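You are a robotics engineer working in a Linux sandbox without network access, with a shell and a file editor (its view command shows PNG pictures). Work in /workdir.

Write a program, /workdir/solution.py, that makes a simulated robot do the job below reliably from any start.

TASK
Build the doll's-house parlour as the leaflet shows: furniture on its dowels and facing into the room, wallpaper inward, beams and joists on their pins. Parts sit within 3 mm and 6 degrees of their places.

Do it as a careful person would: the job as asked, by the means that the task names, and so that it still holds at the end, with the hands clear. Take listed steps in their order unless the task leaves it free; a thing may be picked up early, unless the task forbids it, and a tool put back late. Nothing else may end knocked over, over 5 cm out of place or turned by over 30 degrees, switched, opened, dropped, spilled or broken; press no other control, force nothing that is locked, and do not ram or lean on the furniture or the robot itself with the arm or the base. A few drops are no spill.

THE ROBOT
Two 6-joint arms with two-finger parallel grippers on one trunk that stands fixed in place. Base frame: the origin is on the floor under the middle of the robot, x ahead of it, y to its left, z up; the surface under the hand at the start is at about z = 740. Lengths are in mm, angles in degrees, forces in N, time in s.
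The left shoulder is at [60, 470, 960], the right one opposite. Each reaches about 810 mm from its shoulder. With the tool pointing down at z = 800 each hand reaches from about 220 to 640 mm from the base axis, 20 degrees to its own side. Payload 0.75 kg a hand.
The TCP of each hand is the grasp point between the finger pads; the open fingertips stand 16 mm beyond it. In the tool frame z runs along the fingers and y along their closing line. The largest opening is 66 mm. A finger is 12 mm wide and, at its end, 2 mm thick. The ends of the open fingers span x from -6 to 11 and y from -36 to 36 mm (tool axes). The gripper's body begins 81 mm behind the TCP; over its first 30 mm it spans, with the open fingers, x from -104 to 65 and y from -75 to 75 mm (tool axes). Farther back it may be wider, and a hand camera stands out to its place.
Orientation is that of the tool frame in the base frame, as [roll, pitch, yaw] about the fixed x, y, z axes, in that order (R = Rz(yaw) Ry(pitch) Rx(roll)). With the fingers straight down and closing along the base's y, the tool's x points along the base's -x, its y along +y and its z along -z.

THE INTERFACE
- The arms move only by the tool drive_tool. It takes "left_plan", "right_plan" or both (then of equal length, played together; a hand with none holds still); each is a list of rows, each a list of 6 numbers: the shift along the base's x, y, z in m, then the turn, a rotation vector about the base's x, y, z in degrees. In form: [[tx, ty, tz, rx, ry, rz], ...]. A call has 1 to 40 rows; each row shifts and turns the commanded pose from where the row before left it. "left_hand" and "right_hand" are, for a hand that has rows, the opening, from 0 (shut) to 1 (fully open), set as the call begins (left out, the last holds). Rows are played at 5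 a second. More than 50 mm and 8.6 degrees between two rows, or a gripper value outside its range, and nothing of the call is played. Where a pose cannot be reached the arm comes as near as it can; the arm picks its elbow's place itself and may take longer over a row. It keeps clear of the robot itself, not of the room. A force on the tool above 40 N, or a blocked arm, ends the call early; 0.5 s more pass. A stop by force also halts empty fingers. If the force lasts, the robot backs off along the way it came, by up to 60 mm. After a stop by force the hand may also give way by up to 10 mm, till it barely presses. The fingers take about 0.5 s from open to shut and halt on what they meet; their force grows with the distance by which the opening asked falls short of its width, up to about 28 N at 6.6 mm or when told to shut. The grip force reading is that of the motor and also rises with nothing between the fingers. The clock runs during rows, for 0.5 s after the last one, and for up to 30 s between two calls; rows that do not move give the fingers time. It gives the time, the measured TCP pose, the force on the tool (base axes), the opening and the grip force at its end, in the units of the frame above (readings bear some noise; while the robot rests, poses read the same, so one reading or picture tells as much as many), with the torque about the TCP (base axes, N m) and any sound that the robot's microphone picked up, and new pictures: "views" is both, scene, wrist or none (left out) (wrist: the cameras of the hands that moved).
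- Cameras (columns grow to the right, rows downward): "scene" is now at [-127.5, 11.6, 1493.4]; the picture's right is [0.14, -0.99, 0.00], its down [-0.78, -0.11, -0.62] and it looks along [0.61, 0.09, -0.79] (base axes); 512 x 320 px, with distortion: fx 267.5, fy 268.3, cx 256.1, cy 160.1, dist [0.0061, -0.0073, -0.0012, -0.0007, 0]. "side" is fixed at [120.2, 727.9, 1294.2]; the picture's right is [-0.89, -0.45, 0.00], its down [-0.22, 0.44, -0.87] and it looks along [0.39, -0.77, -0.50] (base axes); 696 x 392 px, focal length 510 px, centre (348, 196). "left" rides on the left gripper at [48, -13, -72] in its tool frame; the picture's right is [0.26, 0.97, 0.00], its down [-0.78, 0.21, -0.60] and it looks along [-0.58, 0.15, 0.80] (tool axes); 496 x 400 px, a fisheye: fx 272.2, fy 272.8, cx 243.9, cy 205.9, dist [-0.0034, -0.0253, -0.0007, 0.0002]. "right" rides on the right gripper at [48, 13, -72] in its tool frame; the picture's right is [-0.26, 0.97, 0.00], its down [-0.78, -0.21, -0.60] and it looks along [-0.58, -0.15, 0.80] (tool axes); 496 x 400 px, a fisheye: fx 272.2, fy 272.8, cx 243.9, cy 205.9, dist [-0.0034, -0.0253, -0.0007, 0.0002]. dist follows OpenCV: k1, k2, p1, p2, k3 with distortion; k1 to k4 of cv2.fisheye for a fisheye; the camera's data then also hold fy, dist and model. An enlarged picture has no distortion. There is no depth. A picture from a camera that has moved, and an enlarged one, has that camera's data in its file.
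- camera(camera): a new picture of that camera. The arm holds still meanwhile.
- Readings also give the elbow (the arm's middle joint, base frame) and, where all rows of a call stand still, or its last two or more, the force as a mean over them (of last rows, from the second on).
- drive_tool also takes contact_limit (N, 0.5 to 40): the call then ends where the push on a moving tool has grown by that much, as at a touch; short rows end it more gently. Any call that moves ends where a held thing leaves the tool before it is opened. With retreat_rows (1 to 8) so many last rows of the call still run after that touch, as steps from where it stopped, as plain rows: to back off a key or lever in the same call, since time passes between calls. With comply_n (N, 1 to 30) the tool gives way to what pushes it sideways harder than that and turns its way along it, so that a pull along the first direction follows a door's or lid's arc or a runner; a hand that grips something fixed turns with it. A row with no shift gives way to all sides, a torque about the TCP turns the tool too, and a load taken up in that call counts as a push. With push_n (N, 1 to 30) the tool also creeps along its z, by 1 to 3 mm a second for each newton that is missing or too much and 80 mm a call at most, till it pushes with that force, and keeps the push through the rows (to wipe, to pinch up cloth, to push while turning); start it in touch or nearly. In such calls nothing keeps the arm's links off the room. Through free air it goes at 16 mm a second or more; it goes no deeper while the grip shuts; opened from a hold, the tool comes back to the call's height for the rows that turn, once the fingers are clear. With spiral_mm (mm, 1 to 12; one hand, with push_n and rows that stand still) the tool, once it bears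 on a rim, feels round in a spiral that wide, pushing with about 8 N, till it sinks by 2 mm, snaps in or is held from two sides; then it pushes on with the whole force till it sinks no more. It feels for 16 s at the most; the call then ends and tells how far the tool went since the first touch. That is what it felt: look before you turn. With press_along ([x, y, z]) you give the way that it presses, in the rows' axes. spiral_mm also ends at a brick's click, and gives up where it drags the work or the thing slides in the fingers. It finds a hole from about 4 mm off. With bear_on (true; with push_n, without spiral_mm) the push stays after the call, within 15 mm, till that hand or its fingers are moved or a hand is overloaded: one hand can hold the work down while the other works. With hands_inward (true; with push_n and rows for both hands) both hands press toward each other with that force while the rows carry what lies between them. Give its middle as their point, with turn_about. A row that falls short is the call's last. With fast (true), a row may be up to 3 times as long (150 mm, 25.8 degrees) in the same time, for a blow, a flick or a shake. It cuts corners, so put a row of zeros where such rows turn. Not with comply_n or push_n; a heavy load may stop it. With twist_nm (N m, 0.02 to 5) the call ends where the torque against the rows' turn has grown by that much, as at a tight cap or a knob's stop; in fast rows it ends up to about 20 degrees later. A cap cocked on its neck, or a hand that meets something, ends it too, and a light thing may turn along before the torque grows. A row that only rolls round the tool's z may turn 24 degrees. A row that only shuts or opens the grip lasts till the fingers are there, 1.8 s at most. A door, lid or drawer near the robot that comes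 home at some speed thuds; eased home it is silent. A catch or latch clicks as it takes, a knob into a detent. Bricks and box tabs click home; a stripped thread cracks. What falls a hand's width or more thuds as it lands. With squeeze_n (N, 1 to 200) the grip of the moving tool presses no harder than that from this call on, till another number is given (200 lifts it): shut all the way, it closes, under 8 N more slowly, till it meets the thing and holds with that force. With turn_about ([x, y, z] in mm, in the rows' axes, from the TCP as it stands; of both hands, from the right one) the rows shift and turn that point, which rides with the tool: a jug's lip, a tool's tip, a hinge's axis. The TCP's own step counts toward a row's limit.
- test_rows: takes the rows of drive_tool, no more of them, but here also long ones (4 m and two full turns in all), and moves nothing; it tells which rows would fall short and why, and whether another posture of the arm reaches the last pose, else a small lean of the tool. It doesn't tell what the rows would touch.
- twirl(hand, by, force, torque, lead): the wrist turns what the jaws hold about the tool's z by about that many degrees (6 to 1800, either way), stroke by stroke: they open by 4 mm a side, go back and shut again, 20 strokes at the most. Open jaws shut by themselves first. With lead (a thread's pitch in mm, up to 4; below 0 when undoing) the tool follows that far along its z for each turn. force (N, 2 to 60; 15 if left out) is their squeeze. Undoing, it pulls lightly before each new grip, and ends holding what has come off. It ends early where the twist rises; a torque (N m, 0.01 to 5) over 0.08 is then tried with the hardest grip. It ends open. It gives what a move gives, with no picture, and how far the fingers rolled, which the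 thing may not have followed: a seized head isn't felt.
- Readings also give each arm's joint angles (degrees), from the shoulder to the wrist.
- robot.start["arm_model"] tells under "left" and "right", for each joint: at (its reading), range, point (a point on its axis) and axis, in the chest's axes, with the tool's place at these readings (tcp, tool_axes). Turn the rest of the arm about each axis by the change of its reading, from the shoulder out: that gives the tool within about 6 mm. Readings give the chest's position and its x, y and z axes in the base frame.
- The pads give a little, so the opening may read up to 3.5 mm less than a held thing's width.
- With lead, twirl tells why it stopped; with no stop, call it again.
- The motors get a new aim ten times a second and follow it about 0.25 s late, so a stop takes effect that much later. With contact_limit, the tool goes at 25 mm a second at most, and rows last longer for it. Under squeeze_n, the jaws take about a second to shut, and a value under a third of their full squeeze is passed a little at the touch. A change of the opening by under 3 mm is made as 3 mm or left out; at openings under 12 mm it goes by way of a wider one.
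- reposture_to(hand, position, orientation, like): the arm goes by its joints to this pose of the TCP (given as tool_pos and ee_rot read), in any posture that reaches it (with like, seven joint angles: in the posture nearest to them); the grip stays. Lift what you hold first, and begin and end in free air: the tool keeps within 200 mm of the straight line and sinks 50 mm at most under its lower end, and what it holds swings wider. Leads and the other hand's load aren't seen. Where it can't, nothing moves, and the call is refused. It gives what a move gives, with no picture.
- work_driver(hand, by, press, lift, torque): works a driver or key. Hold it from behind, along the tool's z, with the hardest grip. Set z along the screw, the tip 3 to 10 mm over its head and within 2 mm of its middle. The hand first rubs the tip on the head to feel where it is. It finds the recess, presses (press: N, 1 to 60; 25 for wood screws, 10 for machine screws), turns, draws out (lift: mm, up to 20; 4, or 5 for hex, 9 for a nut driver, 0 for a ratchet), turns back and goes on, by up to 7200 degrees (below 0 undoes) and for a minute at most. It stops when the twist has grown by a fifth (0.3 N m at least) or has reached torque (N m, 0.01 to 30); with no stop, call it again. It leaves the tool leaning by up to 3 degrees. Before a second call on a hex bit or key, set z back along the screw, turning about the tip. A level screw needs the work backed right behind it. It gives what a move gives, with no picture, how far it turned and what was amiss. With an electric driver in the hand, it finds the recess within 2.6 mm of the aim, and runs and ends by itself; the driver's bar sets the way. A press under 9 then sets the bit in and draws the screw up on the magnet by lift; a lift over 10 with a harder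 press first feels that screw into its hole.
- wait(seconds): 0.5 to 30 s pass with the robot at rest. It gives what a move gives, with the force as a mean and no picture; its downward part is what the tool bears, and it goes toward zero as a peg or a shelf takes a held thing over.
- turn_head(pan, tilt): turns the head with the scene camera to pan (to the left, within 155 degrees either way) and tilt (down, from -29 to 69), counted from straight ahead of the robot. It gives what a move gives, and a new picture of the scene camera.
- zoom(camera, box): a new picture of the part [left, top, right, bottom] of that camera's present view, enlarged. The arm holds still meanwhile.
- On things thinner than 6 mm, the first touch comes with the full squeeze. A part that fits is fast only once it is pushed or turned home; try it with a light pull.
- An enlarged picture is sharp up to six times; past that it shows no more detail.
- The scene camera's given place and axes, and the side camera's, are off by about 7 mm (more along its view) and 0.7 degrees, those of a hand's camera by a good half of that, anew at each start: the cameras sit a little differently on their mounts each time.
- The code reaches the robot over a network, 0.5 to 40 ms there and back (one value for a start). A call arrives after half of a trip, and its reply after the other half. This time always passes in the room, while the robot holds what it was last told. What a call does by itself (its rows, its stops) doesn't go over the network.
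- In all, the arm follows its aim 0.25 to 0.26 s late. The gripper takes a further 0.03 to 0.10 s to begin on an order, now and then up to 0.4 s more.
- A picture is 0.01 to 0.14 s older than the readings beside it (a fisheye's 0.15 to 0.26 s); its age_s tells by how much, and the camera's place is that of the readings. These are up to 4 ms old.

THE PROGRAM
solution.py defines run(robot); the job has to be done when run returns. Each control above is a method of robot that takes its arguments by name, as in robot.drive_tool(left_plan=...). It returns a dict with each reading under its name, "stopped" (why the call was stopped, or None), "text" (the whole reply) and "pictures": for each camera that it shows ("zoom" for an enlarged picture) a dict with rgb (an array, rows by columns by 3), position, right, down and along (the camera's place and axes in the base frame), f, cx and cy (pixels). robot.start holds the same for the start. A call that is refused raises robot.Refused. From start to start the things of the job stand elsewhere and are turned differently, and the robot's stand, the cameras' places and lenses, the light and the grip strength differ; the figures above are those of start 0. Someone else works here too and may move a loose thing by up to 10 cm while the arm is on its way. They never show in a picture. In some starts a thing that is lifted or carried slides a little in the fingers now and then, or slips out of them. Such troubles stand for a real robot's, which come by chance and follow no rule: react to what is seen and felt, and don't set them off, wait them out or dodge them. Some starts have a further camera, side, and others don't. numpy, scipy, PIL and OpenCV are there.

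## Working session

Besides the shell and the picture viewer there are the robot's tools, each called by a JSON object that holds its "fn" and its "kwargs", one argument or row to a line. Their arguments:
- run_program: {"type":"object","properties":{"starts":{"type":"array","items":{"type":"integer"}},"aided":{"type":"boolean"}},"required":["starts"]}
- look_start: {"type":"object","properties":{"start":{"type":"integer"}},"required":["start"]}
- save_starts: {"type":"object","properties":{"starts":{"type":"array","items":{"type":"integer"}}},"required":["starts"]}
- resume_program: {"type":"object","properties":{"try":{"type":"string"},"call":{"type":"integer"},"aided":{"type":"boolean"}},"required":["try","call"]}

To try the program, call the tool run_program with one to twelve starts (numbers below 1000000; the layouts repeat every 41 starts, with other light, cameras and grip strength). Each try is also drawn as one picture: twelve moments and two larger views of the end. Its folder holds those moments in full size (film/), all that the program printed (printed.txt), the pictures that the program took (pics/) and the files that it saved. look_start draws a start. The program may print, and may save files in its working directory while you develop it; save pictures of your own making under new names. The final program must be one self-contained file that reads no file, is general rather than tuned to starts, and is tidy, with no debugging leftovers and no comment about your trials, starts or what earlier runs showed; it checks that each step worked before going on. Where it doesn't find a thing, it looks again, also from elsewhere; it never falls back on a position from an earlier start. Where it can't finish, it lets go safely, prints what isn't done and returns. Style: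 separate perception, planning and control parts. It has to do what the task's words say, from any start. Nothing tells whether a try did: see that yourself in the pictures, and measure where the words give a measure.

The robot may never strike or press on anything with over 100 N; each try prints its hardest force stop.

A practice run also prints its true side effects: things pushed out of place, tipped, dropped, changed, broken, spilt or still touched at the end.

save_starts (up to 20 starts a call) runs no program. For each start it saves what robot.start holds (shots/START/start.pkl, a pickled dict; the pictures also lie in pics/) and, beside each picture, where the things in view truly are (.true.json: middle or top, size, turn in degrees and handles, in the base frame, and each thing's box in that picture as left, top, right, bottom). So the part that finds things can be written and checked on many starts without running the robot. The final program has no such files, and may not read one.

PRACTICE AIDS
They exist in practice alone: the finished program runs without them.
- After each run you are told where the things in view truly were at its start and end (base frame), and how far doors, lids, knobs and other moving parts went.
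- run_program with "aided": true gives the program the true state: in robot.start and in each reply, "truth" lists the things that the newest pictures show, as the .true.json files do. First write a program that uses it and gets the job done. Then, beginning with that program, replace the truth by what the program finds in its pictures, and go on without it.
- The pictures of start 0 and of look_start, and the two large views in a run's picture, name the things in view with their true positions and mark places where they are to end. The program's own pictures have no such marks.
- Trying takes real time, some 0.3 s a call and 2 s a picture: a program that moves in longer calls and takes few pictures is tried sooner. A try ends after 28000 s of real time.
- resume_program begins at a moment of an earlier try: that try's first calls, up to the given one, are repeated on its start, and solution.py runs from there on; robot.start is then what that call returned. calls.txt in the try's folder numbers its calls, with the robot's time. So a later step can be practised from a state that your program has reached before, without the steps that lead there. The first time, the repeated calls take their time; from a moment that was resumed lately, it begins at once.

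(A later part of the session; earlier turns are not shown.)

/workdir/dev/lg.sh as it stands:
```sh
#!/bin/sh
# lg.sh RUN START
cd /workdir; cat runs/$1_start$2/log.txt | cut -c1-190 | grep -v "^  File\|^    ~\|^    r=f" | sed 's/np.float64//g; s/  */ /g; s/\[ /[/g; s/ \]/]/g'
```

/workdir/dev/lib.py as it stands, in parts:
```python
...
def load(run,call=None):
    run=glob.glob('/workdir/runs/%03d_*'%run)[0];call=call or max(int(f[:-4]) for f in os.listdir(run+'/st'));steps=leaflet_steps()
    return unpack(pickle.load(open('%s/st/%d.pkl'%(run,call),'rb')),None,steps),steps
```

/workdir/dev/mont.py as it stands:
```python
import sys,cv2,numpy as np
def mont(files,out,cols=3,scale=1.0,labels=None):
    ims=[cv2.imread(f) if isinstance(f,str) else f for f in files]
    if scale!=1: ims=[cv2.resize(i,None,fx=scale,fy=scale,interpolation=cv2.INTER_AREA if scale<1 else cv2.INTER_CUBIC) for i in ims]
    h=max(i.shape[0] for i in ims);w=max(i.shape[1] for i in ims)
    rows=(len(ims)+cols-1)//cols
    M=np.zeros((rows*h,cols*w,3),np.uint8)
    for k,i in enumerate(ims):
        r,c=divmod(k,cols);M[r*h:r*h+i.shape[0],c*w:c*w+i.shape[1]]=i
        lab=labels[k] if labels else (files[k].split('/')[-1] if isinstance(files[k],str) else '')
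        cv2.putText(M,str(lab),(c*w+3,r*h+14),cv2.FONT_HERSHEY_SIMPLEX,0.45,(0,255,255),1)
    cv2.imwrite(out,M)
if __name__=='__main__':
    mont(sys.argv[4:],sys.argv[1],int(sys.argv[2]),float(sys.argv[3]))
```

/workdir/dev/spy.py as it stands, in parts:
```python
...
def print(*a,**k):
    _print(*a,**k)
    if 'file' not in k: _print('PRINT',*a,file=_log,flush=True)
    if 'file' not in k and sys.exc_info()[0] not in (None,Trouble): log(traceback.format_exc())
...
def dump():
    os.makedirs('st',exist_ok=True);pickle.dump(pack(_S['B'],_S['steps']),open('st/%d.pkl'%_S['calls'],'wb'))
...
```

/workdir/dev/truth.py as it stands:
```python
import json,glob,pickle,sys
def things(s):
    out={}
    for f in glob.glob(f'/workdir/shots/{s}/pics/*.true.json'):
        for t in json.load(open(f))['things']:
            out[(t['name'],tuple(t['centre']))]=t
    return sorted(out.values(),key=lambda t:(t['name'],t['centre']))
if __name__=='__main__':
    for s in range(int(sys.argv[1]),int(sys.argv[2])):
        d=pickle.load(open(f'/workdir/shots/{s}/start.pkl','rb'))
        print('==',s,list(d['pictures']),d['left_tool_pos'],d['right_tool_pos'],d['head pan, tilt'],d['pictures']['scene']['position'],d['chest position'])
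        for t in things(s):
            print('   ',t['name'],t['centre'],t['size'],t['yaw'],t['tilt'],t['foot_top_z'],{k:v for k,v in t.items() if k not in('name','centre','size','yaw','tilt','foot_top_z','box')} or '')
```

{"fn": "run_program", "kwargs": {
  "starts": [164,166,167,170,171,172,173,175,177,181,188,191],
  "aided": true
}}

```text
start 164: the program ran to its end; ended at 2706 s after 688 calls; force stops 0; side effects: none; picture: runs/044_start164/film.png
truly, at the start (base frame, mm): model fireplace middle [436.0, -81.0, 776.0], turned 46.0 degrees; model dresser middle [442.0, -399.0, 779.0], turned 26.0 degrees; model longcase clock middle [468.0, -332.0, 792.0], turned -90.0 degrees; round model table middle [380.0, -183.0, 766.0], turned -89.0 degrees; model armchair middle [444.0, -211.0, 772.0], turned -165.0 degrees; slotted corner post middle [415.0, 370.0, 819.0], turned -90.0 degrees; slotted corner post middle [415.0, 318.0, 819.0], turned -90.0 degrees; slotted corner post middle [415.0, 266.0, 819.0], turned -90.0 degrees; slotted corner post middle [415.0, 214.0, 819.0], turned -90.0 degrees; long wall panel middle [656.0, 292.0, 804.0], turned -90.0 degrees; window wall panel middle [587.0, 292.0, 804.0], turned -90.0 degrees; door wall panel middle [513.0, 292.0, 804.0], turned -90.0 degrees; long ceiling beam middle [662.0, -255.0, 767.0], turned -90.0 degrees; pale ceiling joist middle [566.0, -256.0, 762.0], turned -90.0 degrees; long ceiling beam middle [614.0, -255.0, 767.0], turned -90.0 degrees; pale ceiling joist middle [523.0, -255.0, 762.0], turned -90.0 degrees
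truly, at the end (base frame, mm): model fireplace middle [353.0, -80.0, 776.0], turned 46.0 degrees; model dresser middle [442.0, -399.0, 779.0], turned 26.0 degrees; model longcase clock middle [383.0, -332.0, 792.0], turned -90.0 degrees; round model table middle [296.0, -182.0, 766.0], turned -90.0 degrees; model armchair middle [360.0, -211.0, 772.0], turned -165.0 degrees; slotted corner post middle [542.0, -81.0, 823.0], turned -87.0 degrees; slotted corner post middle [407.0, 118.0, 824.0], turned -90.0 degrees; slotted corner post middle [412.0, -81.0, 823.0], turned 90.0 degrees; slotted corner post middle [549.0, 120.0, 824.0], turned 90.0 degrees; long wall panel middle [650.0, 132.0, 748.0], turned -91.0 degrees; window wall panel middle [476.0, 117.0, 827.0], turned 2.0 degrees; door wall panel middle [477.0, -81.0, 822.0], turned 180.0 degrees; long ceiling beam middle [580.0, -255.0, 767.0], turned -90.0 degrees; pale ceiling joist middle [482.0, -256.0, 762.0], turned -90.0 degrees; long ceiling beam middle [531.0, -255.0, 767.0], turned -89.0 degrees; pale ceiling joist middle [440.0, -255.0, 762.0], turned -90.0 degrees
At the post: the post does not show in the left hand
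long the fingers missed the long wall
long the fingers missed the long wall
long no way to bring a long wall to its place
wind no window wall was found
wind no window wall was found
wind no window wall was found
door the door wall lies otherwise than was thought
['long d2 FAIL', 'wind d2 FAIL', 'door d2 ok'] c688 cpu 1690 wall 6690

start 166: the program ran to its end; ended at 534 s after 308 calls; force stops 0; side effects: none; picture: runs/044_start166/film.png
truly, at the start (base frame, mm): model fireplace middle [585.0, -152.0, 776.0], turned -24.0 degrees; model dresser middle [304.0, -490.0, 749.0], turned -179.0 degrees; model longcase clock middle [368.0, -382.0, 792.0], turned -90.0 degrees; round model table middle [339.0, -206.0, 766.0], turned 51.0 degrees; model armchair middle [396.0, -453.0, 762.0], turned 161.0 degrees; slotted corner post middle [315.0, 320.0, 819.0], turned -90.0 degrees; slotted corner post middle [315.0, 268.0, 819.0], turned -90.0 degrees; slotted corner post middle [315.0, 216.0, 819.0], turned -90.0 degrees; slotted corner post middle [315.0, 164.0, 819.0], turned -90.0 degrees; long wall panel middle [556.0, 242.0, 804.0], turned -90.0 degrees; window wall panel middle [487.0, 242.0, 804.0], turned -90.0 degrees; door wall panel middle [413.0, 242.0, 804.0], turned -90.0 degrees; long ceiling beam middle [562.0, -305.0, 767.0], turned -90.0 degrees; pale ceiling joist middle [466.0, -306.0, 762.0], turned -90.0 degrees; long ceiling beam middle [514.0, -305.0, 767.0], turned -90.0 degrees; pale ceiling joist middle [424.0, -305.0, 762.0], turned -90.0 degrees
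truly, at the end (base frame, mm): model fireplace middle [585.0, -152.0, 776.0], turned -24.0 degrees; model dresser middle [304.0, -490.0, 749.0], turned -179.0 degrees; model longcase clock middle [368.0, -382.0, 792.0], turned -90.0 degrees; round model table middle [339.0, -206.0, 766.0], turned 51.0 degrees; model armchair middle [396.0, -453.0, 762.0], turned 161.0 degrees; slotted corner post middle [395.0, 69.0, 823.0], turned -88.0 degrees; slotted corner post middle [396.0, -131.0, 823.0], turned -90.0 degrees; slotted corner post middle [526.0, -130.0, 823.0], turned -179.0 degrees; slotted corner post middle [525.0, 70.0, 823.0], turned 180.0 degrees; long wall panel middle [573.0, 223.0, 813.0], turned -90.0 degrees; window wall panel middle [487.0, 242.0, 804.0], turned -90.0 degrees; door wall panel middle [413.0, 242.0, 804.0], turned -90.0 degrees; long ceiling beam middle [562.0, -305.0, 767.0], turned -90.0 degrees; pale ceiling joist middle [466.0, -306.0, 762.0], turned -90.0 degrees; long ceiling beam middle [514.0, -305.0, 767.0], turned -90.0 degrees; pale ceiling joist middle [424.0, -305.0, 762.0], turned -90.0 degrees
long the long wall has been moved
long the long wall has been moved
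long the long wall has been moved
wind the long wall has been moved
wind the long wall has been moved
wind the long wall has been moved
door the long wall has been moved
door the long wall has been moved
door the long wall has been moved
['long d1 FAIL', 'wind d0 FAIL', 'door d0 FAIL'] c308 cpu 150 wall 899

start 167: the program ran to its end; ended at 1061 s after 349 calls; force stops 0; side effects: none; picture: runs/044_start167/film.png
truly, at the start (base frame, mm): model fireplace middle [310.0, -231.0, 776.0], turned 38.0 degrees; model dresser middle [426.0, -526.0, 789.0], turned -2.0 degrees; model longcase clock middle [368.0, -482.0, 792.0], turned -90.0 degrees; round model table middle [280.0, -145.0, 766.0], turned -117.0 degrees; model armchair middle [342.0, -546.0, 768.0], turned -108.0 degrees; slotted corner post middle [315.0, 220.0, 819.0], turned -90.0 degrees; slotted corner post middle [315.0, 168.0, 819.0], turned -90.0 degrees; slotted corner post middle [315.0, 116.0, 819.0], turned -90.0 degrees; slotted corner post middle [315.0, 64.0, 819.0], turned -90.0 degrees; long wall panel middle [556.0, 142.0, 804.0], turned -90.0 degrees; window wall panel middle [487.0, 142.0, 804.0], turned -90.0 degrees; door wall panel middle [413.0, 142.0, 804.0], turned -90.0 degrees; long ceiling beam middle [562.0, -405.0, 767.0], turned -90.0 degrees; pale ceiling joist middle [466.0, -406.0, 762.0], turned -90.0 degrees; long ceiling beam middle [514.0, -405.0, 767.0], turned -90.0 degrees; pale ceiling joist middle [423.0, -405.0, 762.0], turned -90.0 degrees
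truly, at the end (base frame, mm): model fireplace middle [310.0, -231.0, 776.0], turned 38.0 degrees; model dresser middle [426.0, -526.0, 789.0], turned -2.0 degrees; model longcase clock middle [368.0, -482.0, 792.0], turned -90.0 degrees; round model table middle [280.0, -145.0, 766.0], turned -117.0 degrees; model armchair middle [342.0, -547.0, 768.0], turned -108.0 degrees; slotted corner post middle [395.0, -30.0, 823.0], turned -88.0 degrees; slotted corner post middle [394.0, -230.0, 823.0], turned -90.0 degrees; slotted corner post middle [524.0, -230.0, 823.0], turned -90.0 degrees; slotted corner post middle [525.0, -30.0, 823.0], turned -90.0 degrees; long wall panel middle [386.0, 75.0, 770.0], turned -83.0 degrees; window wall panel middle [487.0, 142.0, 804.0], turned -90.0 degrees; door wall panel middle [411.0, 115.0, 776.0], turned -79.0 degrees; long ceiling beam middle [562.0, -405.0, 767.0], turned -90.0 degrees; pale ceiling joist middle [466.0, -406.0, 762.0], turned -90.0 degrees; long ceiling beam middle [514.0, -405.0, 767.0], turned -90.0 degrees; pale ceiling joist middle [423.0, -405.0, 762.0], turned -90.0 degrees
long the long wall has been moved
long no way to bring a long wall to its place
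long no way to bring a long wall to its place
wind the long wall has been moved
wind the long wall has been moved
wind the long wall has been moved
door the long wall has been moved
door the long wall has been moved
door the long wall has been moved
['long d1 FAIL', 'wind d0 FAIL', 'door d1 FAIL'] c349 cpu 600 wall 3043

start 170: the program ran to its end; ended at 1891 s after 568 calls; force stops 0; side effects: rb back on the floor; picture: runs/044_start170/film.png
truly, at the start (base frame, mm): model fireplace middle [413.0, -266.0, 776.0], turned -144.0 degrees; model dresser middle [392.0, -396.0, 789.0], turned -21.0 degrees; model longcase clock middle [468.0, -432.0, 792.0], turned -90.0 degrees; round model table middle [378.0, -194.0, 766.0], turned -168.0 degrees; model armchair middle [397.0, -447.0, 772.0], turned 104.0 degrees; slotted corner post middle [415.0, 270.0, 819.0], turned -90.0 degrees; slotted corner post middle [415.0, 218.0, 819.0], turned -90.0 degrees; slotted corner post middle [415.0, 166.0, 819.0], turned -90.0 degrees; slotted corner post middle [415.0, 114.0, 819.0], turned -90.0 degrees; long wall panel middle [656.0, 192.0, 804.0], turned -90.0 degrees; window wall panel middle [587.0, 192.0, 804.0], turned -90.0 degrees; door wall panel middle [513.0, 192.0, 804.0], turned -90.0 degrees; long ceiling beam middle [662.0, -355.0, 767.0], turned -90.0 degrees; pale ceiling joist middle [566.0, -356.0, 762.0], turned -90.0 degrees; long ceiling beam middle [614.0, -355.0, 767.0], turned -90.0 degrees; pale ceiling joist middle [523.0, -355.0, 762.0], turned -90.0 degrees
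truly, at the end (base frame, mm): model fireplace middle [329.0, -266.0, 776.0], turned -143.0 degrees; model dresser middle [309.0, -396.0, 789.0], turned -20.0 degrees; model longcase clock middle [385.0, -432.0, 792.0], turned -90.0 degrees; round model table middle [307.0, -252.0, 766.0], turned -141.0 degrees; model armchair middle [313.0, -447.0, 772.0], turned 104.0 degrees; slotted corner post middle [540.0, 21.0, 823.0], turned 1.0 degrees; slotted corner post middle [410.0, 20.0, 823.0], turned -90.0 degrees; slotted corner post middle [411.0, -179.0, 823.0], turned -90.0 degrees; slotted corner post middle [540.0, -179.0, 823.0], turned -90.0 degrees; long wall panel middle [100.0, -332.0, 3.0], turned -151.0 degrees; window wall panel middle [475.0, 20.0, 822.0], turned 0.0 degrees; door wall panel middle [333.0, 137.0, 767.0], turned -151.0 degrees; long ceiling beam middle [579.0, -354.0, 767.0], turned -90.0 degrees; pale ceiling joist middle [482.0, -356.0, 762.0], turned -90.0 degrees; long ceiling beam middle [531.0, -355.0, 767.0], turned -90.0 degrees; pale ceiling joist middle [440.0, -355.0, 762.0], turned -90.0 degrees
long the fingers missed the long wall
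long the long wall has been moved
long the long wall has been moved
wind the window wall lies otherwise than was thought
door no way to bring a door wall to its place
door no way to bring a door wall to its place
door no way to bring a door wall to its place
['long d1 FAIL', 'wind d2 ok', 'door d1 FAIL'] c568 cpu 1055 wall 5050

start 171: the program ran to its end; ended at 1669 s after 518 calls; force stops 0; side effects: rb right on the floor; picture: runs/044_start171/film.png
truly, at the start (base frame, mm): model fireplace middle [436.0, -138.0, 776.0], turned -27.0 degrees; model dresser middle [477.0, -465.0, 779.0], turned 113.0 degrees; model longcase clock middle [518.0, -382.0, 792.0], turned -90.0 degrees; round model table middle [442.0, -33.0, 766.0], turned 109.0 degrees; model armchair middle [622.0, -420.0, 772.0], turned -112.0 degrees; slotted corner post middle [465.0, 320.0, 819.0], turned -90.0 degrees; slotted corner post middle [465.0, 268.0, 819.0], turned -90.0 degrees; slotted corner post middle [465.0, 216.0, 819.0], turned -90.0 degrees; slotted corner post middle [465.0, 164.0, 819.0], turned -90.0 degrees; long wall panel middle [706.0, 242.0, 804.0], turned -90.0 degrees; window wall panel middle [637.0, 242.0, 804.0], turned -90.0 degrees; door wall panel middle [563.0, 242.0, 804.0], turned -90.0 degrees; long ceiling beam middle [712.0, -305.0, 767.0], turned -90.0 degrees; pale ceiling joist middle [616.0, -306.0, 762.0], turned -90.0 degrees; long ceiling beam middle [664.0, -305.0, 767.0], turned -90.0 degrees; pale ceiling joist middle [573.0, -305.0, 762.0], turned -90.0 degrees
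truly, at the end (base frame, mm): model fireplace middle [336.0, -173.0, 759.0], turned -20.0 degrees; model dresser middle [477.0, -465.0, 779.0], turned 113.0 degrees; model longcase clock middle [436.0, -382.0, 792.0], turned -90.0 degrees; round model table middle [360.0, -33.0, 766.0], turned 109.0 degrees; model armchair middle [542.0, -420.0, 772.0], turned -111.0 degrees; slotted corner post middle [592.0, 71.0, 823.0], turned 0.0 degrees; slotted corner post middle [462.0, -129.0, 823.0], turned -90.0 degrees; slotted corner post middle [462.0, 71.0, 823.0], turned 92.0 degrees; slotted corner post middle [592.0, -129.0, 823.0], turned -89.0 degrees; long wall panel middle [553.0, 243.0, 771.0], turned -88.0 degrees; window wall panel middle [361.0, -124.0, 764.0], turned 76.0 degrees; door wall panel middle [288.0, 211.0, 2.0], turned -65.0 degrees; long ceiling beam middle [632.0, -304.0, 767.0], turned -89.0 degrees; pale ceiling joist middle [535.0, -306.0, 762.0], turned -90.0 degrees; long ceiling beam middle [583.0, -305.0, 767.0], turned -90.0 degrees; pale ceiling joist middle [492.0, -305.0, 762.0], turned -90.0 degrees
long the long wall has been moved
long no long wall was found
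long no long wall was found
wind the fireplace has been moved
wind the fireplace has been moved
wind the fireplace has been moved
door the door wall has been moved
door the fireplace has been moved
door the door wall has been moved
['long d1 FAIL', 'wind d2 FAIL', 'door d2 FAIL'] c518 cpu 967 wall 4674

start 172: the program ran to its end; ended at 3029 s after 584 calls; force stops 0; side effects: rb left on the floor; picture: runs/044_start172/film.png
truly, at the start (base frame, mm): model fireplace middle [309.0, -52.0, 776.0], turned -136.0 degrees; model dresser middle [304.0, -440.0, 763.0], turned -88.0 degrees; model longcase clock middle [368.0, -332.0, 792.0], turned -90.0 degrees; round model table middle [283.0, -196.0, 766.0], turned 45.0 degrees; model armchair middle [369.0, -410.0, 762.0], turned 131.0 degrees; slotted corner post middle [315.0, 370.0, 819.0], turned -90.0 degrees; slotted corner post middle [315.0, 318.0, 819.0], turned -90.0 degrees; slotted corner post middle [315.0, 266.0, 819.0], turned -90.0 degrees; slotted corner post middle [315.0, 214.0, 819.0], turned -90.0 degrees; long wall panel middle [556.0, 292.0, 804.0], turned -90.0 degrees; window wall panel middle [487.0, 292.0, 804.0], turned -90.0 degrees; door wall panel middle [413.0, 292.0, 804.0], turned -90.0 degrees; long ceiling beam middle [562.0, -255.0, 767.0], turned -90.0 degrees; pale ceiling joist middle [466.0, -256.0, 762.0], turned -90.0 degrees; long ceiling beam middle [514.0, -255.0, 767.0], turned -90.0 degrees; pale ceiling joist middle [423.0, -255.0, 762.0], turned -90.0 degrees
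truly, at the end (base frame, mm): model fireplace middle [319.0, -60.0, 776.0], turned -134.0 degrees; model dresser middle [304.0, -440.0, 763.0], turned -88.0 degrees; model longcase clock middle [371.0, -342.0, 792.0], turned -92.0 degrees; round model table middle [289.0, -203.0, 766.0], turned 44.0 degrees; model armchair middle [369.0, -413.0, 762.0], turned 129.0 degrees; slotted corner post middle [405.0, 114.0, 824.0], turned -92.0 degrees; slotted corner post middle [405.0, -91.0, 823.0], turned 88.0 degrees; slotted corner post middle [534.0, -94.0, 823.0], turned 89.0 degrees; slotted corner post middle [536.0, 106.0, 823.0], turned 88.0 degrees; long wall panel middle [555.0, 129.0, 808.0], turned -92.0 degrees; window wall panel middle [275.0, 40.0, 32.0], turned 58.0 degrees; door wall panel middle [426.0, 38.0, 774.0], turned -65.0 degrees; long ceiling beam middle [567.0, -270.0, 767.0], turned -92.0 degrees; pale ceiling joist middle [471.0, -268.0, 762.0], turned -92.0 degrees; long ceiling beam middle [519.0, -269.0, 767.0], turned -92.0 degrees; pale ceiling joist middle [428.0, -266.0, 762.0], turned -92.0 degrees
At the post: the post does not show in the left hand
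long no long wall was found
long no way to bring a long wall to its place
long no way to bring a long wall to its place
wind the long wall has been moved
wind the fingers missed the window wall
wind no window wall was found
door the fingers missed the door wall
door the long wall has been moved
door the door wall lies otherwise than was thought
['long d1 FAIL', 'wind d2 FAIL', 'door d1 FAIL'] c584 cpu 2216 wall 7501

start 173: the program ran to its end; ended at 2336 s after 598 calls; force stops 0; side effects: rb right on the floor; picture: runs/044_start173/film.png
truly, at the start (base frame, mm): model fireplace middle [447.0, -24.0, 776.0], turned 117.0 degrees; model dresser middle [566.0, -363.0, 789.0], turned 154.0 degrees; model longcase clock middle [518.0, -332.0, 792.0], turned -90.0 degrees; round model table middle [461.0, -95.0, 766.0], turned -173.0 degrees; model armchair middle [551.0, -412.0, 762.0], turned 169.0 degrees; slotted corner post middle [465.0, 370.0, 819.0], turned -90.0 degrees; slotted corner post middle [465.0, 318.0, 819.0], turned -90.0 degrees; slotted corner post middle [465.0, 266.0, 819.0], turned -90.0 degrees; slotted corner post middle [465.0, 214.0, 819.0], turned -90.0 degrees; long wall panel middle [706.0, 292.0, 804.0], turned -90.0 degrees; window wall panel middle [637.0, 292.0, 804.0], turned -90.0 degrees; door wall panel middle [563.0, 292.0, 804.0], turned -90.0 degrees; long ceiling beam middle [712.0, -255.0, 767.0], turned -90.0 degrees; pale ceiling joist middle [616.0, -256.0, 762.0], turned -90.0 degrees; long ceiling beam middle [664.0, -255.0, 767.0], turned -90.0 degrees; pale ceiling joist middle [573.0, -255.0, 762.0], turned -90.0 degrees
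truly, at the end (base frame, mm): model fireplace middle [361.0, -24.0, 776.0], turned 118.0 degrees; model dresser middle [484.0, -362.0, 789.0], turned 155.0 degrees; model longcase clock middle [434.0, -331.0, 792.0], turned -90.0 degrees; round model table middle [376.0, -95.0, 766.0], turned -172.0 degrees; model armchair middle [551.0, -412.0, 762.0], turned 169.0 degrees; slotted corner post middle [460.0, -79.0, 823.0], turned -89.0 degrees; slotted corner post middle [459.0, 121.0, 823.0], turned 89.0 degrees; slotted corner post middle [589.0, -79.0, 823.0], turned 0.0 degrees; slotted corner post middle [590.0, 121.0, 823.0], turned -180.0 degrees; long wall panel middle [702.0, 227.0, 748.0], turned -94.0 degrees; window wall panel middle [524.0, 121.0, 822.0], turned 0.0 degrees; door wall panel middle [250.0, 137.0, 26.0], turned -55.0 degrees; long ceiling beam middle [629.0, -252.0, 767.0], turned -89.0 degrees; pale ceiling joist middle [532.0, -254.0, 762.0], turned -90.0 degrees; long ceiling beam middle [581.0, -253.0, 767.0], turned -89.0 degrees; pale ceiling joist middle [489.0, -254.0, 762.0], turned -90.0 degrees
long the long wall has been moved
long the long wall has been moved
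long the long wall has been moved
door no door wall was found
door the long wall has been moved
door no door wall was found
['long d1 FAIL', 'wind d2 ok', 'door d1 FAIL'] c598 cpu 1513 wall 6217

start 175: the program ran to its end; ended at 735 s after 340 calls; force stops 0; side effects: none; picture: runs/044_start175/film.png
truly, at the start (base frame, mm): model fireplace middle [705.0, -249.0, 766.0], turned 95.0 degrees; model dresser middle [441.0, -492.0, 749.0], turned -165.0 degrees; model longcase clock middle [468.0, -382.0, 792.0], turned -90.0 degrees; round model table middle [355.0, -195.0, 758.0], turned 96.0 degrees; model armchair middle [522.0, -425.0, 772.0], turned 124.0 degrees; slotted corner post middle [415.0, 320.0, 819.0], turned -90.0 degrees; slotted corner post middle [415.0, 268.0, 819.0], turned -90.0 degrees; slotted corner post middle [415.0, 216.0, 819.0], turned -90.0 degrees; slotted corner post middle [415.0, 164.0, 819.0], turned -90.0 degrees; long wall panel middle [656.0, 242.0, 804.0], turned -90.0 degrees; window wall panel middle [587.0, 242.0, 804.0], turned -90.0 degrees; door wall panel middle [513.0, 242.0, 804.0], turned -90.0 degrees; long ceiling beam middle [662.0, -305.0, 767.0], turned -90.0 degrees; pale ceiling joist middle [566.0, -306.0, 762.0], turned -90.0 degrees; long ceiling beam middle [614.0, -305.0, 767.0], turned -90.0 degrees; pale ceiling joist middle [524.0, -305.0, 762.0], turned -90.0 degrees
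truly, at the end (base frame, mm): model fireplace middle [705.0, -249.0, 766.0], turned 95.0 degrees; model dresser middle [441.0, -492.0, 749.0], turned -165.0 degrees; model longcase clock middle [468.0, -382.0, 792.0], turned -90.0 degrees; round model table middle [355.0, -195.0, 758.0], turned 96.0 degrees; model armchair middle [522.0, -425.0, 772.0], turned 124.0 degrees; slotted corner post middle [626.0, 71.0, 823.0], turned 0.0 degrees; slotted corner post middle [502.0, 66.0, 825.0], turned -90.0 degrees; slotted corner post middle [496.0, -129.0, 823.0], turned 89.0 degrees; slotted corner post middle [626.0, -129.0, 823.0], turned -180.0 degrees; long wall panel middle [656.0, 242.0, 804.0], turned -90.0 degrees; window wall panel middle [559.0, 34.0, 775.0], turned 88.0 degrees; door wall panel middle [477.0, 120.0, 782.0], turned -153.0 degrees; long ceiling beam middle [662.0, -305.0, 767.0], turned -90.0 degrees; pale ceiling joist middle [566.0, -305.0, 762.0], turned -90.0 degrees; long ceiling beam middle [614.0, -305.0, 767.0], turned -90.0 degrees; pale ceiling joist middle [524.0, -305.0, 762.0], turned -90.0 degrees
long no way to bring a long wall to its place
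long no way to bring a long wall to its place
long no way to bring a long wall to its place
wind no way to bring a window wall to its place
wind no way to bring a window wall to its place
wind no way to bring a window wall to its place
door the fingers missed the door wall
door the fingers missed the door wall
door the fingers missed the door wall
['long d0 FAIL', 'wind d1 FAIL', 'door d1 FAIL'] c340 cpu 242 wall 1414

start 177: the program ran to its end; ended at 2433 s after 555 calls; force stops 0; side effects: none; picture: runs/044_start177/film.png
truly, at the start (base frame, mm): model fireplace middle [375.0, -42.0, 776.0], turned -26.0 degrees; model dresser middle [401.0, -212.0, 789.0], turned -147.0 degrees; model longcase clock middle [418.0, -332.0, 792.0], turned -90.0 degrees; round model table middle [347.0, -133.0, 766.0], turned 42.0 degrees; model armchair middle [413.0, -398.0, 762.0], turned -3.0 degrees; slotted corner post middle [365.0, 370.0, 819.0], turned -90.0 degrees; slotted corner post middle [365.0, 318.0, 819.0], turned -90.0 degrees; slotted corner post middle [365.0, 266.0, 819.0], turned -90.0 degrees; slotted corner post middle [365.0, 214.0, 819.0], turned -90.0 degrees; long wall panel middle [606.0, 292.0, 804.0], turned -90.0 degrees; window wall panel middle [537.0, 292.0, 804.0], turned -90.0 degrees; door wall panel middle [463.0, 292.0, 804.0], turned -90.0 degrees; long ceiling beam middle [612.0, -255.0, 767.0], turned -90.0 degrees; pale ceiling joist middle [516.0, -256.0, 762.0], turned -90.0 degrees; long ceiling beam middle [564.0, -255.0, 767.0], turned -90.0 degrees; pale ceiling joist middle [473.0, -255.0, 762.0], turned -90.0 degrees
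truly, at the end (base frame, mm): model fireplace middle [339.0, -42.0, 776.0], turned -26.0 degrees; model dresser middle [364.0, -212.0, 789.0], turned -147.0 degrees; model longcase clock middle [381.0, -332.0, 792.0], turned -90.0 degrees; round model table middle [310.0, -133.0, 766.0], turned 41.0 degrees; model armchair middle [413.0, -398.0, 762.0], turned -3.0 degrees; slotted corner post middle [538.0, -80.0, 823.0], turned -90.0 degrees; slotted corner post middle [408.0, 120.0, 823.0], turned -89.0 degrees; slotted corner post middle [408.0, -80.0, 823.0], turned 90.0 degrees; slotted corner post middle [538.0, 119.0, 823.0], turned 90.0 degrees; long wall panel middle [533.0, 301.0, 804.0], turned -90.0 degrees; window wall panel middle [496.0, 291.0, 804.0], turned -90.0 degrees; door wall panel middle [339.0, 289.0, 767.0], turned -54.0 degrees; long ceiling beam middle [575.0, -255.0, 767.0], turned -90.0 degrees; pale ceiling joist middle [479.0, -256.0, 762.0], turned -90.0 degrees; long ceiling beam middle [527.0, -255.0, 767.0], turned -90.0 degrees; pale ceiling joist middle [436.0, -255.0, 762.0], turned -90.0 degrees
At the post: the post does not show in the left hand
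At the post: the post does not show in the left hand
long no long wall was found
long no long wall was found
long no long wall was found
wind the window wall has been moved
wind the fingers missed the window wall
wind the fingers missed the window wall
door the long wall has been moved
door the long wall has been moved
door the long wall has been moved
['long d1 FAIL', 'wind d0 FAIL', 'door d1 FAIL'] c555 cpu 1625 wall 6382

start 181: the program ran to its end; ended at 1787 s after 510 calls; force stops 0; side effects: none; picture: runs/044_start181/film.png
truly, at the start (base frame, mm): model fireplace middle [400.0, -151.0, 776.0], turned -61.0 degrees; model dresser middle [502.0, -582.0, 749.0], turned -21.0 degrees; model longcase clock middle [468.0, -482.0, 792.0], turned -90.0 degrees; round model table middle [419.0, -322.0, 766.0], turned -23.0 degrees; model armchair middle [441.0, -566.0, 762.0], turned 62.0 degrees; slotted corner post middle [415.0, 220.0, 819.0], turned -90.0 degrees; slotted corner post middle [415.0, 168.0, 819.0], turned -90.0 degrees; slotted corner post middle [415.0, 116.0, 819.0], turned -90.0 degrees; slotted corner post middle [415.0, 64.0, 819.0], turned -90.0 degrees; long wall panel middle [656.0, 142.0, 804.0], turned -90.0 degrees; window wall panel middle [587.0, 142.0, 804.0], turned -90.0 degrees; door wall panel middle [513.0, 142.0, 804.0], turned -90.0 degrees; long ceiling beam middle [662.0, -405.0, 767.0], turned -90.0 degrees; pale ceiling joist middle [566.0, -406.0, 762.0], turned -90.0 degrees; long ceiling beam middle [614.0, -405.0, 767.0], turned -90.0 degrees; pale ceiling joist middle [523.0, -405.0, 762.0], turned -90.0 degrees
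truly, at the end (base frame, mm): model fireplace middle [316.0, -151.0, 776.0], turned -61.0 degrees; model dresser middle [502.0, -582.0, 749.0], turned -21.0 degrees; model longcase clock middle [384.0, -482.0, 792.0], turned -90.0 degrees; round model table middle [335.0, -322.0, 766.0], turned -24.0 degrees; model armchair middle [441.0, -566.0, 762.0], turned 62.0 degrees; slotted corner post middle [421.0, -38.0, 825.0], turned -91.0 degrees; slotted corner post middle [411.0, -230.0, 823.0], turned 178.0 degrees; slotted corner post middle [542.0, -231.0, 823.0], turned -91.0 degrees; slotted corner post middle [543.0, -31.0, 823.0], turned -180.0 degrees; long wall panel middle [361.0, -11.0, 780.0], turned -129.0 degrees; window wall panel middle [601.0, 169.0, 764.0], turned -163.0 degrees; door wall panel middle [419.0, 101.0, 777.0], turned -119.0 degrees; long ceiling beam middle [579.0, -405.0, 767.0], turned -90.0 degrees; pale ceiling joist middle [482.0, -406.0, 762.0], turned -90.0 degrees; long ceiling beam middle [530.0, -405.0, 767.0], turned -90.0 degrees; pale ceiling joist middle [439.0, -405.0, 762.0], turned -90.0 degrees
long the fingers missed the long wall
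long no long wall was found
long the long wall has been moved
wind the window wall has been moved
wind the window wall has been moved
wind the window wall has been moved
door the window wall has been moved
door the long wall has been moved
door the post has been moved
['long d1 FAIL', 'wind d1 FAIL', 'door d2 FAIL'] c510 cpu 1025 wall 4836

start 188: the program ran to its end; ended at 906 s after 435 calls; force stops 0; side effects: none; picture: runs/044_start188/film.png
truly, at the start (base frame, mm): model fireplace middle [346.0, -299.0, 776.0], turned 102.0 degrees; model dresser middle [361.0, -440.0, 789.0], turned 173.0 degrees; model longcase clock middle [418.0, -432.0, 792.0], turned -90.0 degrees; round model table middle [334.0, -216.0, 766.0], turned -37.0 degrees; model armchair middle [408.0, -326.0, 772.0], turned -171.0 degrees; slotted corner post middle [365.0, 270.0, 819.0], turned -90.0 degrees; slotted corner post middle [365.0, 218.0, 819.0], turned -90.0 degrees; slotted corner post middle [365.0, 166.0, 819.0], turned -90.0 degrees; slotted corner post middle [365.0, 114.0, 819.0], turned -90.0 degrees; long wall panel middle [606.0, 192.0, 804.0], turned -90.0 degrees; window wall panel middle [537.0, 192.0, 804.0], turned -90.0 degrees; door wall panel middle [463.0, 192.0, 804.0], turned -90.0 degrees; long ceiling beam middle [612.0, -355.0, 767.0], turned -90.0 degrees; pale ceiling joist middle [516.0, -356.0, 762.0], turned -90.0 degrees; long ceiling beam middle [564.0, -355.0, 767.0], turned -90.0 degrees; pale ceiling joist middle [473.0, -355.0, 762.0], turned -90.0 degrees
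truly, at the end (base frame, mm): model fireplace middle [307.0, -299.0, 776.0], turned 102.0 degrees; model dresser middle [321.0, -440.0, 789.0], turned 173.0 degrees; model longcase clock middle [379.0, -432.0, 792.0], turned -90.0 degrees; round model table middle [295.0, -216.0, 766.0], turned -37.0 degrees; model armchair middle [369.0, -326.0, 772.0], turned -171.0 degrees; slotted corner post middle [535.0, 20.0, 823.0], turned 1.0 degrees; slotted corner post middle [405.0, 21.0, 823.0], turned -90.0 degrees; slotted corner post middle [405.0, -180.0, 823.0], turned 179.0 degrees; slotted corner post middle [535.0, -179.0, 823.0], turned -87.0 degrees; long wall panel middle [650.0, 136.0, 749.0], turned -122.0 degrees; window wall panel middle [637.0, 127.0, 760.0], turned -133.0 degrees; door wall panel middle [470.0, -180.0, 822.0], turned 180.0 degrees; long ceiling beam middle [573.0, -355.0, 767.0], turned -90.0 degrees; pale ceiling joist middle [477.0, -356.0, 762.0], turned -90.0 degrees; long ceiling beam middle [525.0, -355.0, 767.0], turned -90.0 degrees; pale ceiling joist middle [434.0, -355.0, 762.0], turned -90.0 degrees
At the post: the post does not show in the right hand
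long the fingers missed the long wall
long the fingers missed the long wall
long the fingers missed the long wall
wind the fingers missed the window wall
wind no way to bring a window wall to its place
wind no way to bring a window wall to its place
['long d1 FAIL', 'wind d1 FAIL', 'door d1 ok'] c435 cpu 296 wall 1932

start 191: the program ran to its end; ended at 4441 s after 565 calls; force stops 0; side effects: rb right on the floor; picture: runs/044_start191/film.png
truly, at the start (base frame, mm): model fireplace middle [331.0, -14.0, 776.0], turned 10.0 degrees; model dresser middle [406.0, -379.0, 789.0], turned 28.0 degrees; model longcase clock middle [418.0, -332.0, 792.0], turned -90.0 degrees; round model table middle [347.0, -85.0, 766.0], turned 156.0 degrees; model armchair middle [337.0, -404.0, 767.0], turned 52.0 degrees; slotted corner post middle [365.0, 370.0, 819.0], turned -90.0 degrees; slotted corner post middle [365.0, 318.0, 819.0], turned -90.0 degrees; slotted corner post middle [365.0, 266.0, 819.0], turned -90.0 degrees; slotted corner post middle [365.0, 214.0, 819.0], turned -90.0 degrees; long wall panel middle [606.0, 292.0, 804.0], turned -90.0 degrees; window wall panel middle [537.0, 292.0, 804.0], turned -90.0 degrees; door wall panel middle [463.0, 292.0, 804.0], turned -90.0 degrees; long ceiling beam middle [612.0, -255.0, 767.0], turned -90.0 degrees; pale ceiling joist middle [516.0, -256.0, 762.0], turned -90.0 degrees; long ceiling beam middle [564.0, -255.0, 767.0], turned -90.0 degrees; pale ceiling joist middle [473.0, -255.0, 762.0], turned -90.0 degrees
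truly, at the end (base frame, mm): model fireplace middle [331.0, -14.0, 776.0], turned 10.0 degrees; model dresser middle [406.0, -379.0, 789.0], turned 28.0 degrees; model longcase clock middle [418.0, -332.0, 792.0], turned -90.0 degrees; round model table middle [347.0, -85.0, 766.0], turned 156.0 degrees; model armchair middle [337.0, -404.0, 767.0], turned 52.0 degrees; slotted corner post middle [575.0, -81.0, 823.0], turned -91.0 degrees; slotted corner post middle [445.0, -80.0, 823.0], turned -90.0 degrees; slotted corner post middle [446.0, 120.0, 823.0], turned 90.0 degrees; slotted corner post middle [576.0, 119.0, 823.0], turned 180.0 degrees; long wall panel middle [687.0, -18.0, 796.0], turned 179.0 degrees; window wall panel middle [749.0, 303.0, 743.0], turned -80.0 degrees; door wall panel middle [-39.0, 337.0, 2.0], turned -19.0 degrees; long ceiling beam middle [612.0, -255.0, 767.0], turned -90.0 degrees; pale ceiling joist middle [516.0, -256.0, 762.0], turned -90.0 degrees; long ceiling beam middle [564.0, -255.0, 767.0], turned -90.0 degrees; pale ceiling joist middle [473.0, -255.0, 762.0], turned -90.0 degrees
long no long wall was found
long no long wall was found
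long no long wall was found
wind no window wall was found
wind no window wall was found
wind no window wall was found
door no door wall was found
door no door wall was found
door no door wall was found
['long d1 FAIL', 'wind d1 FAIL', 'door d2 FAIL'] c565 cpu 3800 wall 9841
```

```bash
cd /workdir; cat > dev/w2.py <<'E'
from lib import *
import pickle
rows=[];ims=[]
for d in sorted(glob.glob('/workdir/runs/044_*')):
    seen=[]
    for f in sorted(glob.glob(d+'/fall/*.pkl')):
        r=pickle.load(open(f,'rb'));t=r['truth']
        if r['close'] is None: continue
        if any(k==r['kind'] and np.linalg.norm(c-t['centre'])<12 for k,c in seen): continue
        seen.append((r['kind'],t['centre']))
        im=cv2.resize(r['close']['rgb'][...,::-1],(320,200),interpolation=cv2.INTER_AREA)
        name='%s/%s'%(d[-3:],f[-6:-4]);cv2.putText(im,'%d %s %s t%d'%(len(rows),name,r['kind'][:4],t['tilt']),(2,14),0,0.5,(0,255,255),1);ims.append(im)
        rows.append(f);print(len(rows)-1,name,r['kind'],t['centre'].round(),t['yaw'],t['tilt'])
pickle.dump(rows,open('/workdir/dev/falls.pkl','wb'))
while len(ims)%6: ims.append(0*ims[0])
cv2.imwrite('/tmp/m.png',np.vstack([np.hstack(ims[k:k+6]) for k in range(0,len(ims),6)]))
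E
cd dev; python3 w2.py; grep -h "^DROP" ../runs/044*/log.txt | wc -l
```

```text
0 164/01 long wall [170. 128.  -1.] -92.0 96
1 164/02 window wall [ 43. 264.  20.] -46.0 90
2 164/03 window wall [-2. 98. 77.] 1.0 5
3 164/68 door wall [-86. 257.  18.] -49.0 90
4 164/81 door wall [-39. 192.  14.] -84.0 90
5 167/01 long wall [-86. 204.  47.] -77.0 54
6 167/20 door wall [-49. 245.  26.] -79.0 92
7 167/21 long wall [-74. 205.  20.] -83.0 88
8 170/01 long wall [-376. -251. -747.] -151.0 89
9 171/01 long wall [  4. 270.  53.] -77.0 11
10 171/35 long wall [ 30. 271.  21.] -85.0 90
11 171/36 window wall [-167.  -94.   14.] 76.0 90
12 171/37 door wall [ 21. 245.  26.] -64.0 89
13 171/38 door wall [-240.  241. -748.] -65.0 90
14 172/01 long wall [ 80. 123.  58.] -91.0 12
15 173/01 long wall [177. 206.  -2.] -93.0 95
16 175/01 window wall [-3. 64. 25.] 89.0 88
17 175/02 door wall [-85. 149.  32.] -153.0 54
18 177/01 long wall [ 58. 274.  54.] -90.0 44
19 181/01 long wall [-105.  120.   42.] -104.0 41
20 181/25 window wall [123. 299.  14.] -163.0 77
21 181/53 long wall [-116.  119.   30.] -129.0 58
22 188/01 long wall [177. 216.  -1.] -122.0 93
23 188/06 window wall [158. 213.  11.] -139.0 98
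24 188/07 door wall [-75.  14.  21.] -125.0 86
25 191/01 long wall [177. -38.  46.] 179.0 90
41
```

View /tmp/m.png

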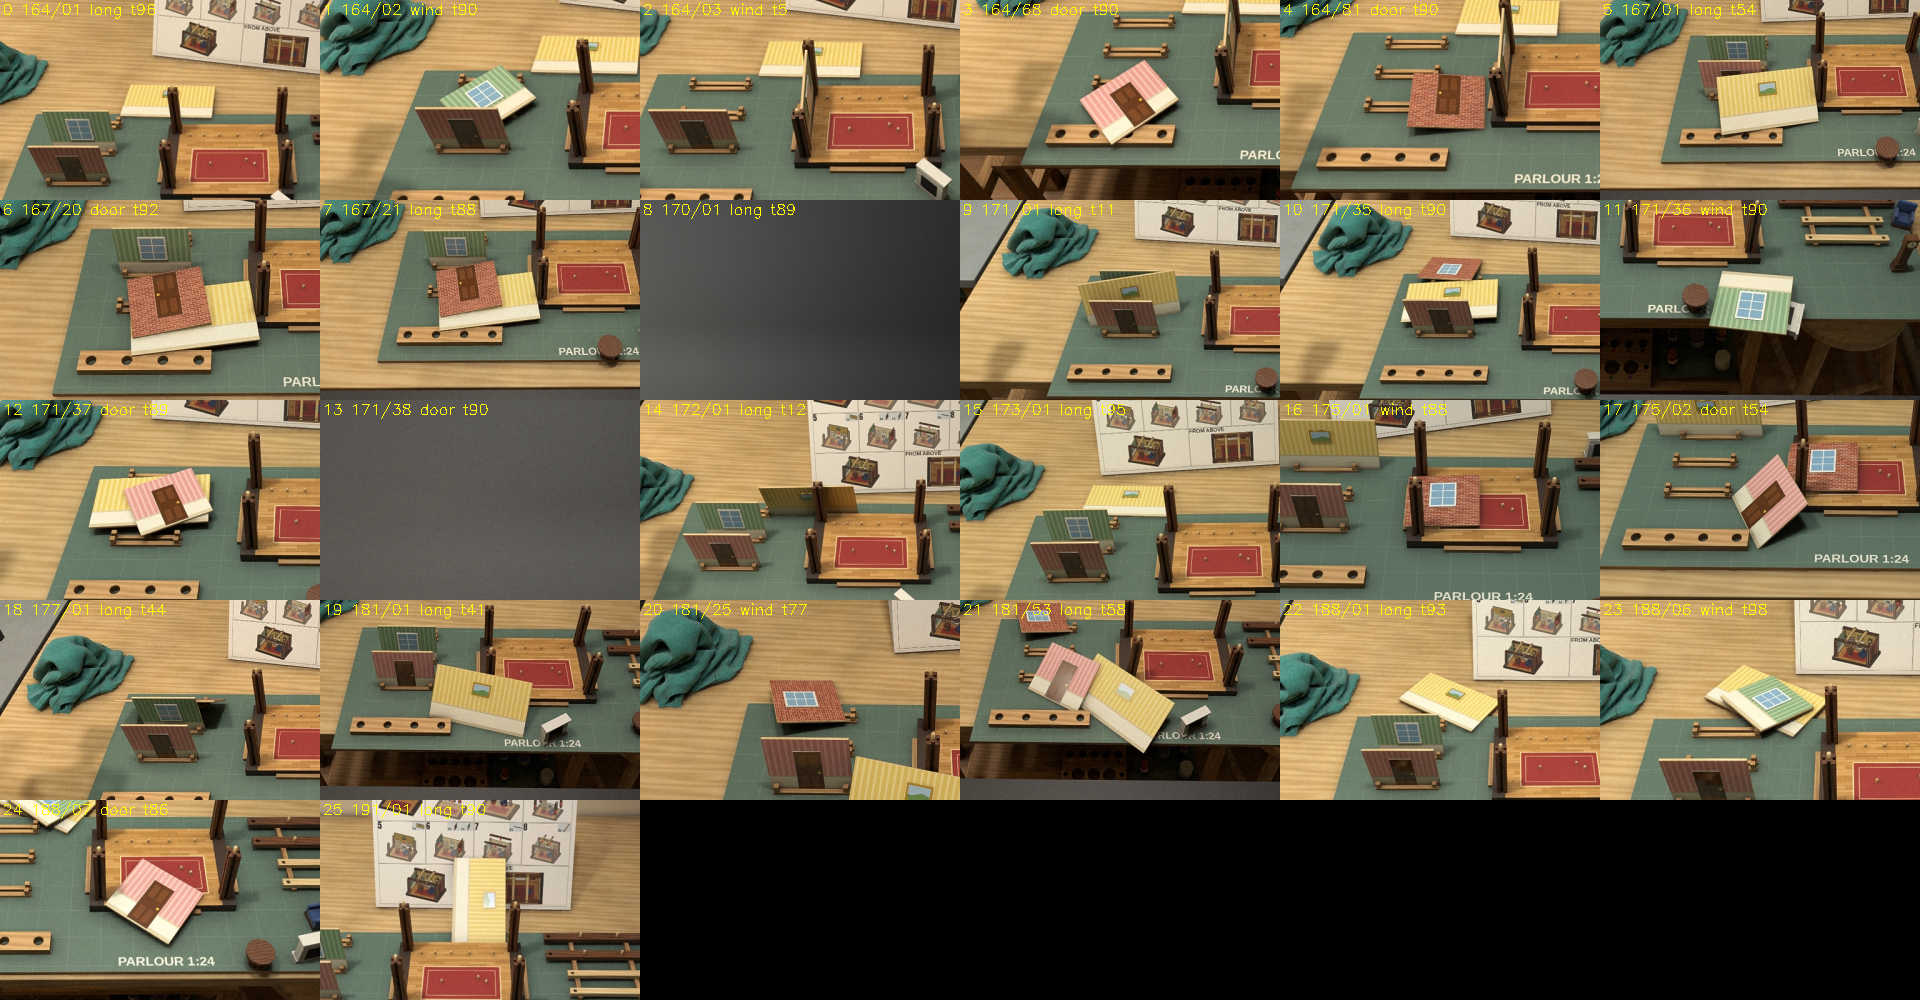

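```bash
cd /workdir; dev/lg.sh 044 164 | awk '/^DROP/{n++} n==1' | grep -v "route\|look\|KIT\|rec[0-9]" | cut -c1-175 | head -75
```

```text
DROP long wall row 2 of 12 from [89. 274. 176.] lean 6
 open l 16 -> 16.0 grip 0.0 F [1. -1. 0.]
 open l 0 -> 0.0 grip 25.9 F [4. -2. 1.]
REVIEW c283
 open l 10.0 -> 10.1 grip 0.1 F [4. -2. 0.]
 fit#77 long wall free d [-4.9 0.6 0.1 0. 5.1 0.] ('sh 0.80 b176', [93]) at [94.1 279.2 0.1] lean 5.1 yaw -90.0 ERR [0.4 -0. -0.2] tilt 5/5 yaw -90/-90
PART long wall c294 cpu 252 wall 1601
SPYERR .opening),h.hand.name[0],h.width,apply(h.grasp,PAD).round().astype(int),np.degrees(np.arccos(-z[2])),np.degrees(np.arctan2(z[1],z[0])))
 ~~~~~~~~^^~~~~~~~~~~~~~~~~~~
TypeError: can't multiply sequence by non-int of type 'numpy.bool'

 travel l err [0.29 0.37 1.36 0.03 -0.19 0.03] q [-2. 47. 67. 48. 80. 73.] t 667 c297
 fit#78 long wall free d [-0.2 0.1 0. -0. -0.3 -0.1] ('sh 0.88 b884', [148, 175]) at [93.9 279.2 0.2] lean 4.8 yaw -90.1 ERR [-0.1 0.1 -0.2] tilt 5/5 yaw -90/-90
 glide l by [-2.5 -15.6 -14.1] err [0.1 0.3 -0.2 -0. 0. 0.1] F [-2. 0. 1.] op 18.1
 fit#79 long wall free d [0.1 0.8 -0.3 -0.5 -0.1 0.1] ('sh 0.91 b468', [148]) at [94. 280. -0.2] lean 4.6 yaw -90.0 ERR [-0.2 1.3 -0.5] tilt 5/5 yaw -90/-90
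 glide l by [-0.9 -9.3 -9.4] err [-0.2 0.5 -1.1 -0.1 -0.1 -0.1] F [1. 0. -2.] op 18.1
 fit#80 long wall free d [-0. 0.3 -0.2 -0.2 -0. 0.1] ('sh 0.94 b484', [152]) at [94. 280.3 -0.4] lean 4.7 yaw -90.0 ERR [-0.2 1.7 -0.7] tilt 5/5 yaw -90/-90
 open l 0 -> 2.9 grip 33.0 F [2. -1. -0.]
 open l 0 -> 2.9 grip 32.4 F [2. 1. 0.]
 closed left 4.0 2.9 c302
 glide l by [0.2 3.1 30.5] err [-0. -0.8 -2.8 0.3 0. -0.] F [4. 0. -2.] op 2.9
 fit#81 long wall held d [0.6 -0.5 0.4 0.7 -0.4 0.2] ('sh 0.92 b1023', [148, 185]) at [94.5 282.3 27.7] lean 4.2 yaw -90.0 ERR [-0.1 -0.1 0.4] tilt 4/4 yaw -90/-90
SPYERR .opening),h.hand.name[0],h.width,apply(h.grasp,PAD).round().astype(int),np.degrees(np.arccos(-z[2])),np.degrees(np.arctan2(z[1],z[0])))
 ~~~~~~~~^^~~~~~~~~~~~~~~~~~~
TypeError: can't multiply sequence by non-int of type 'numpy.bool'

 fit long wall [65. 0. 18.] c304
```

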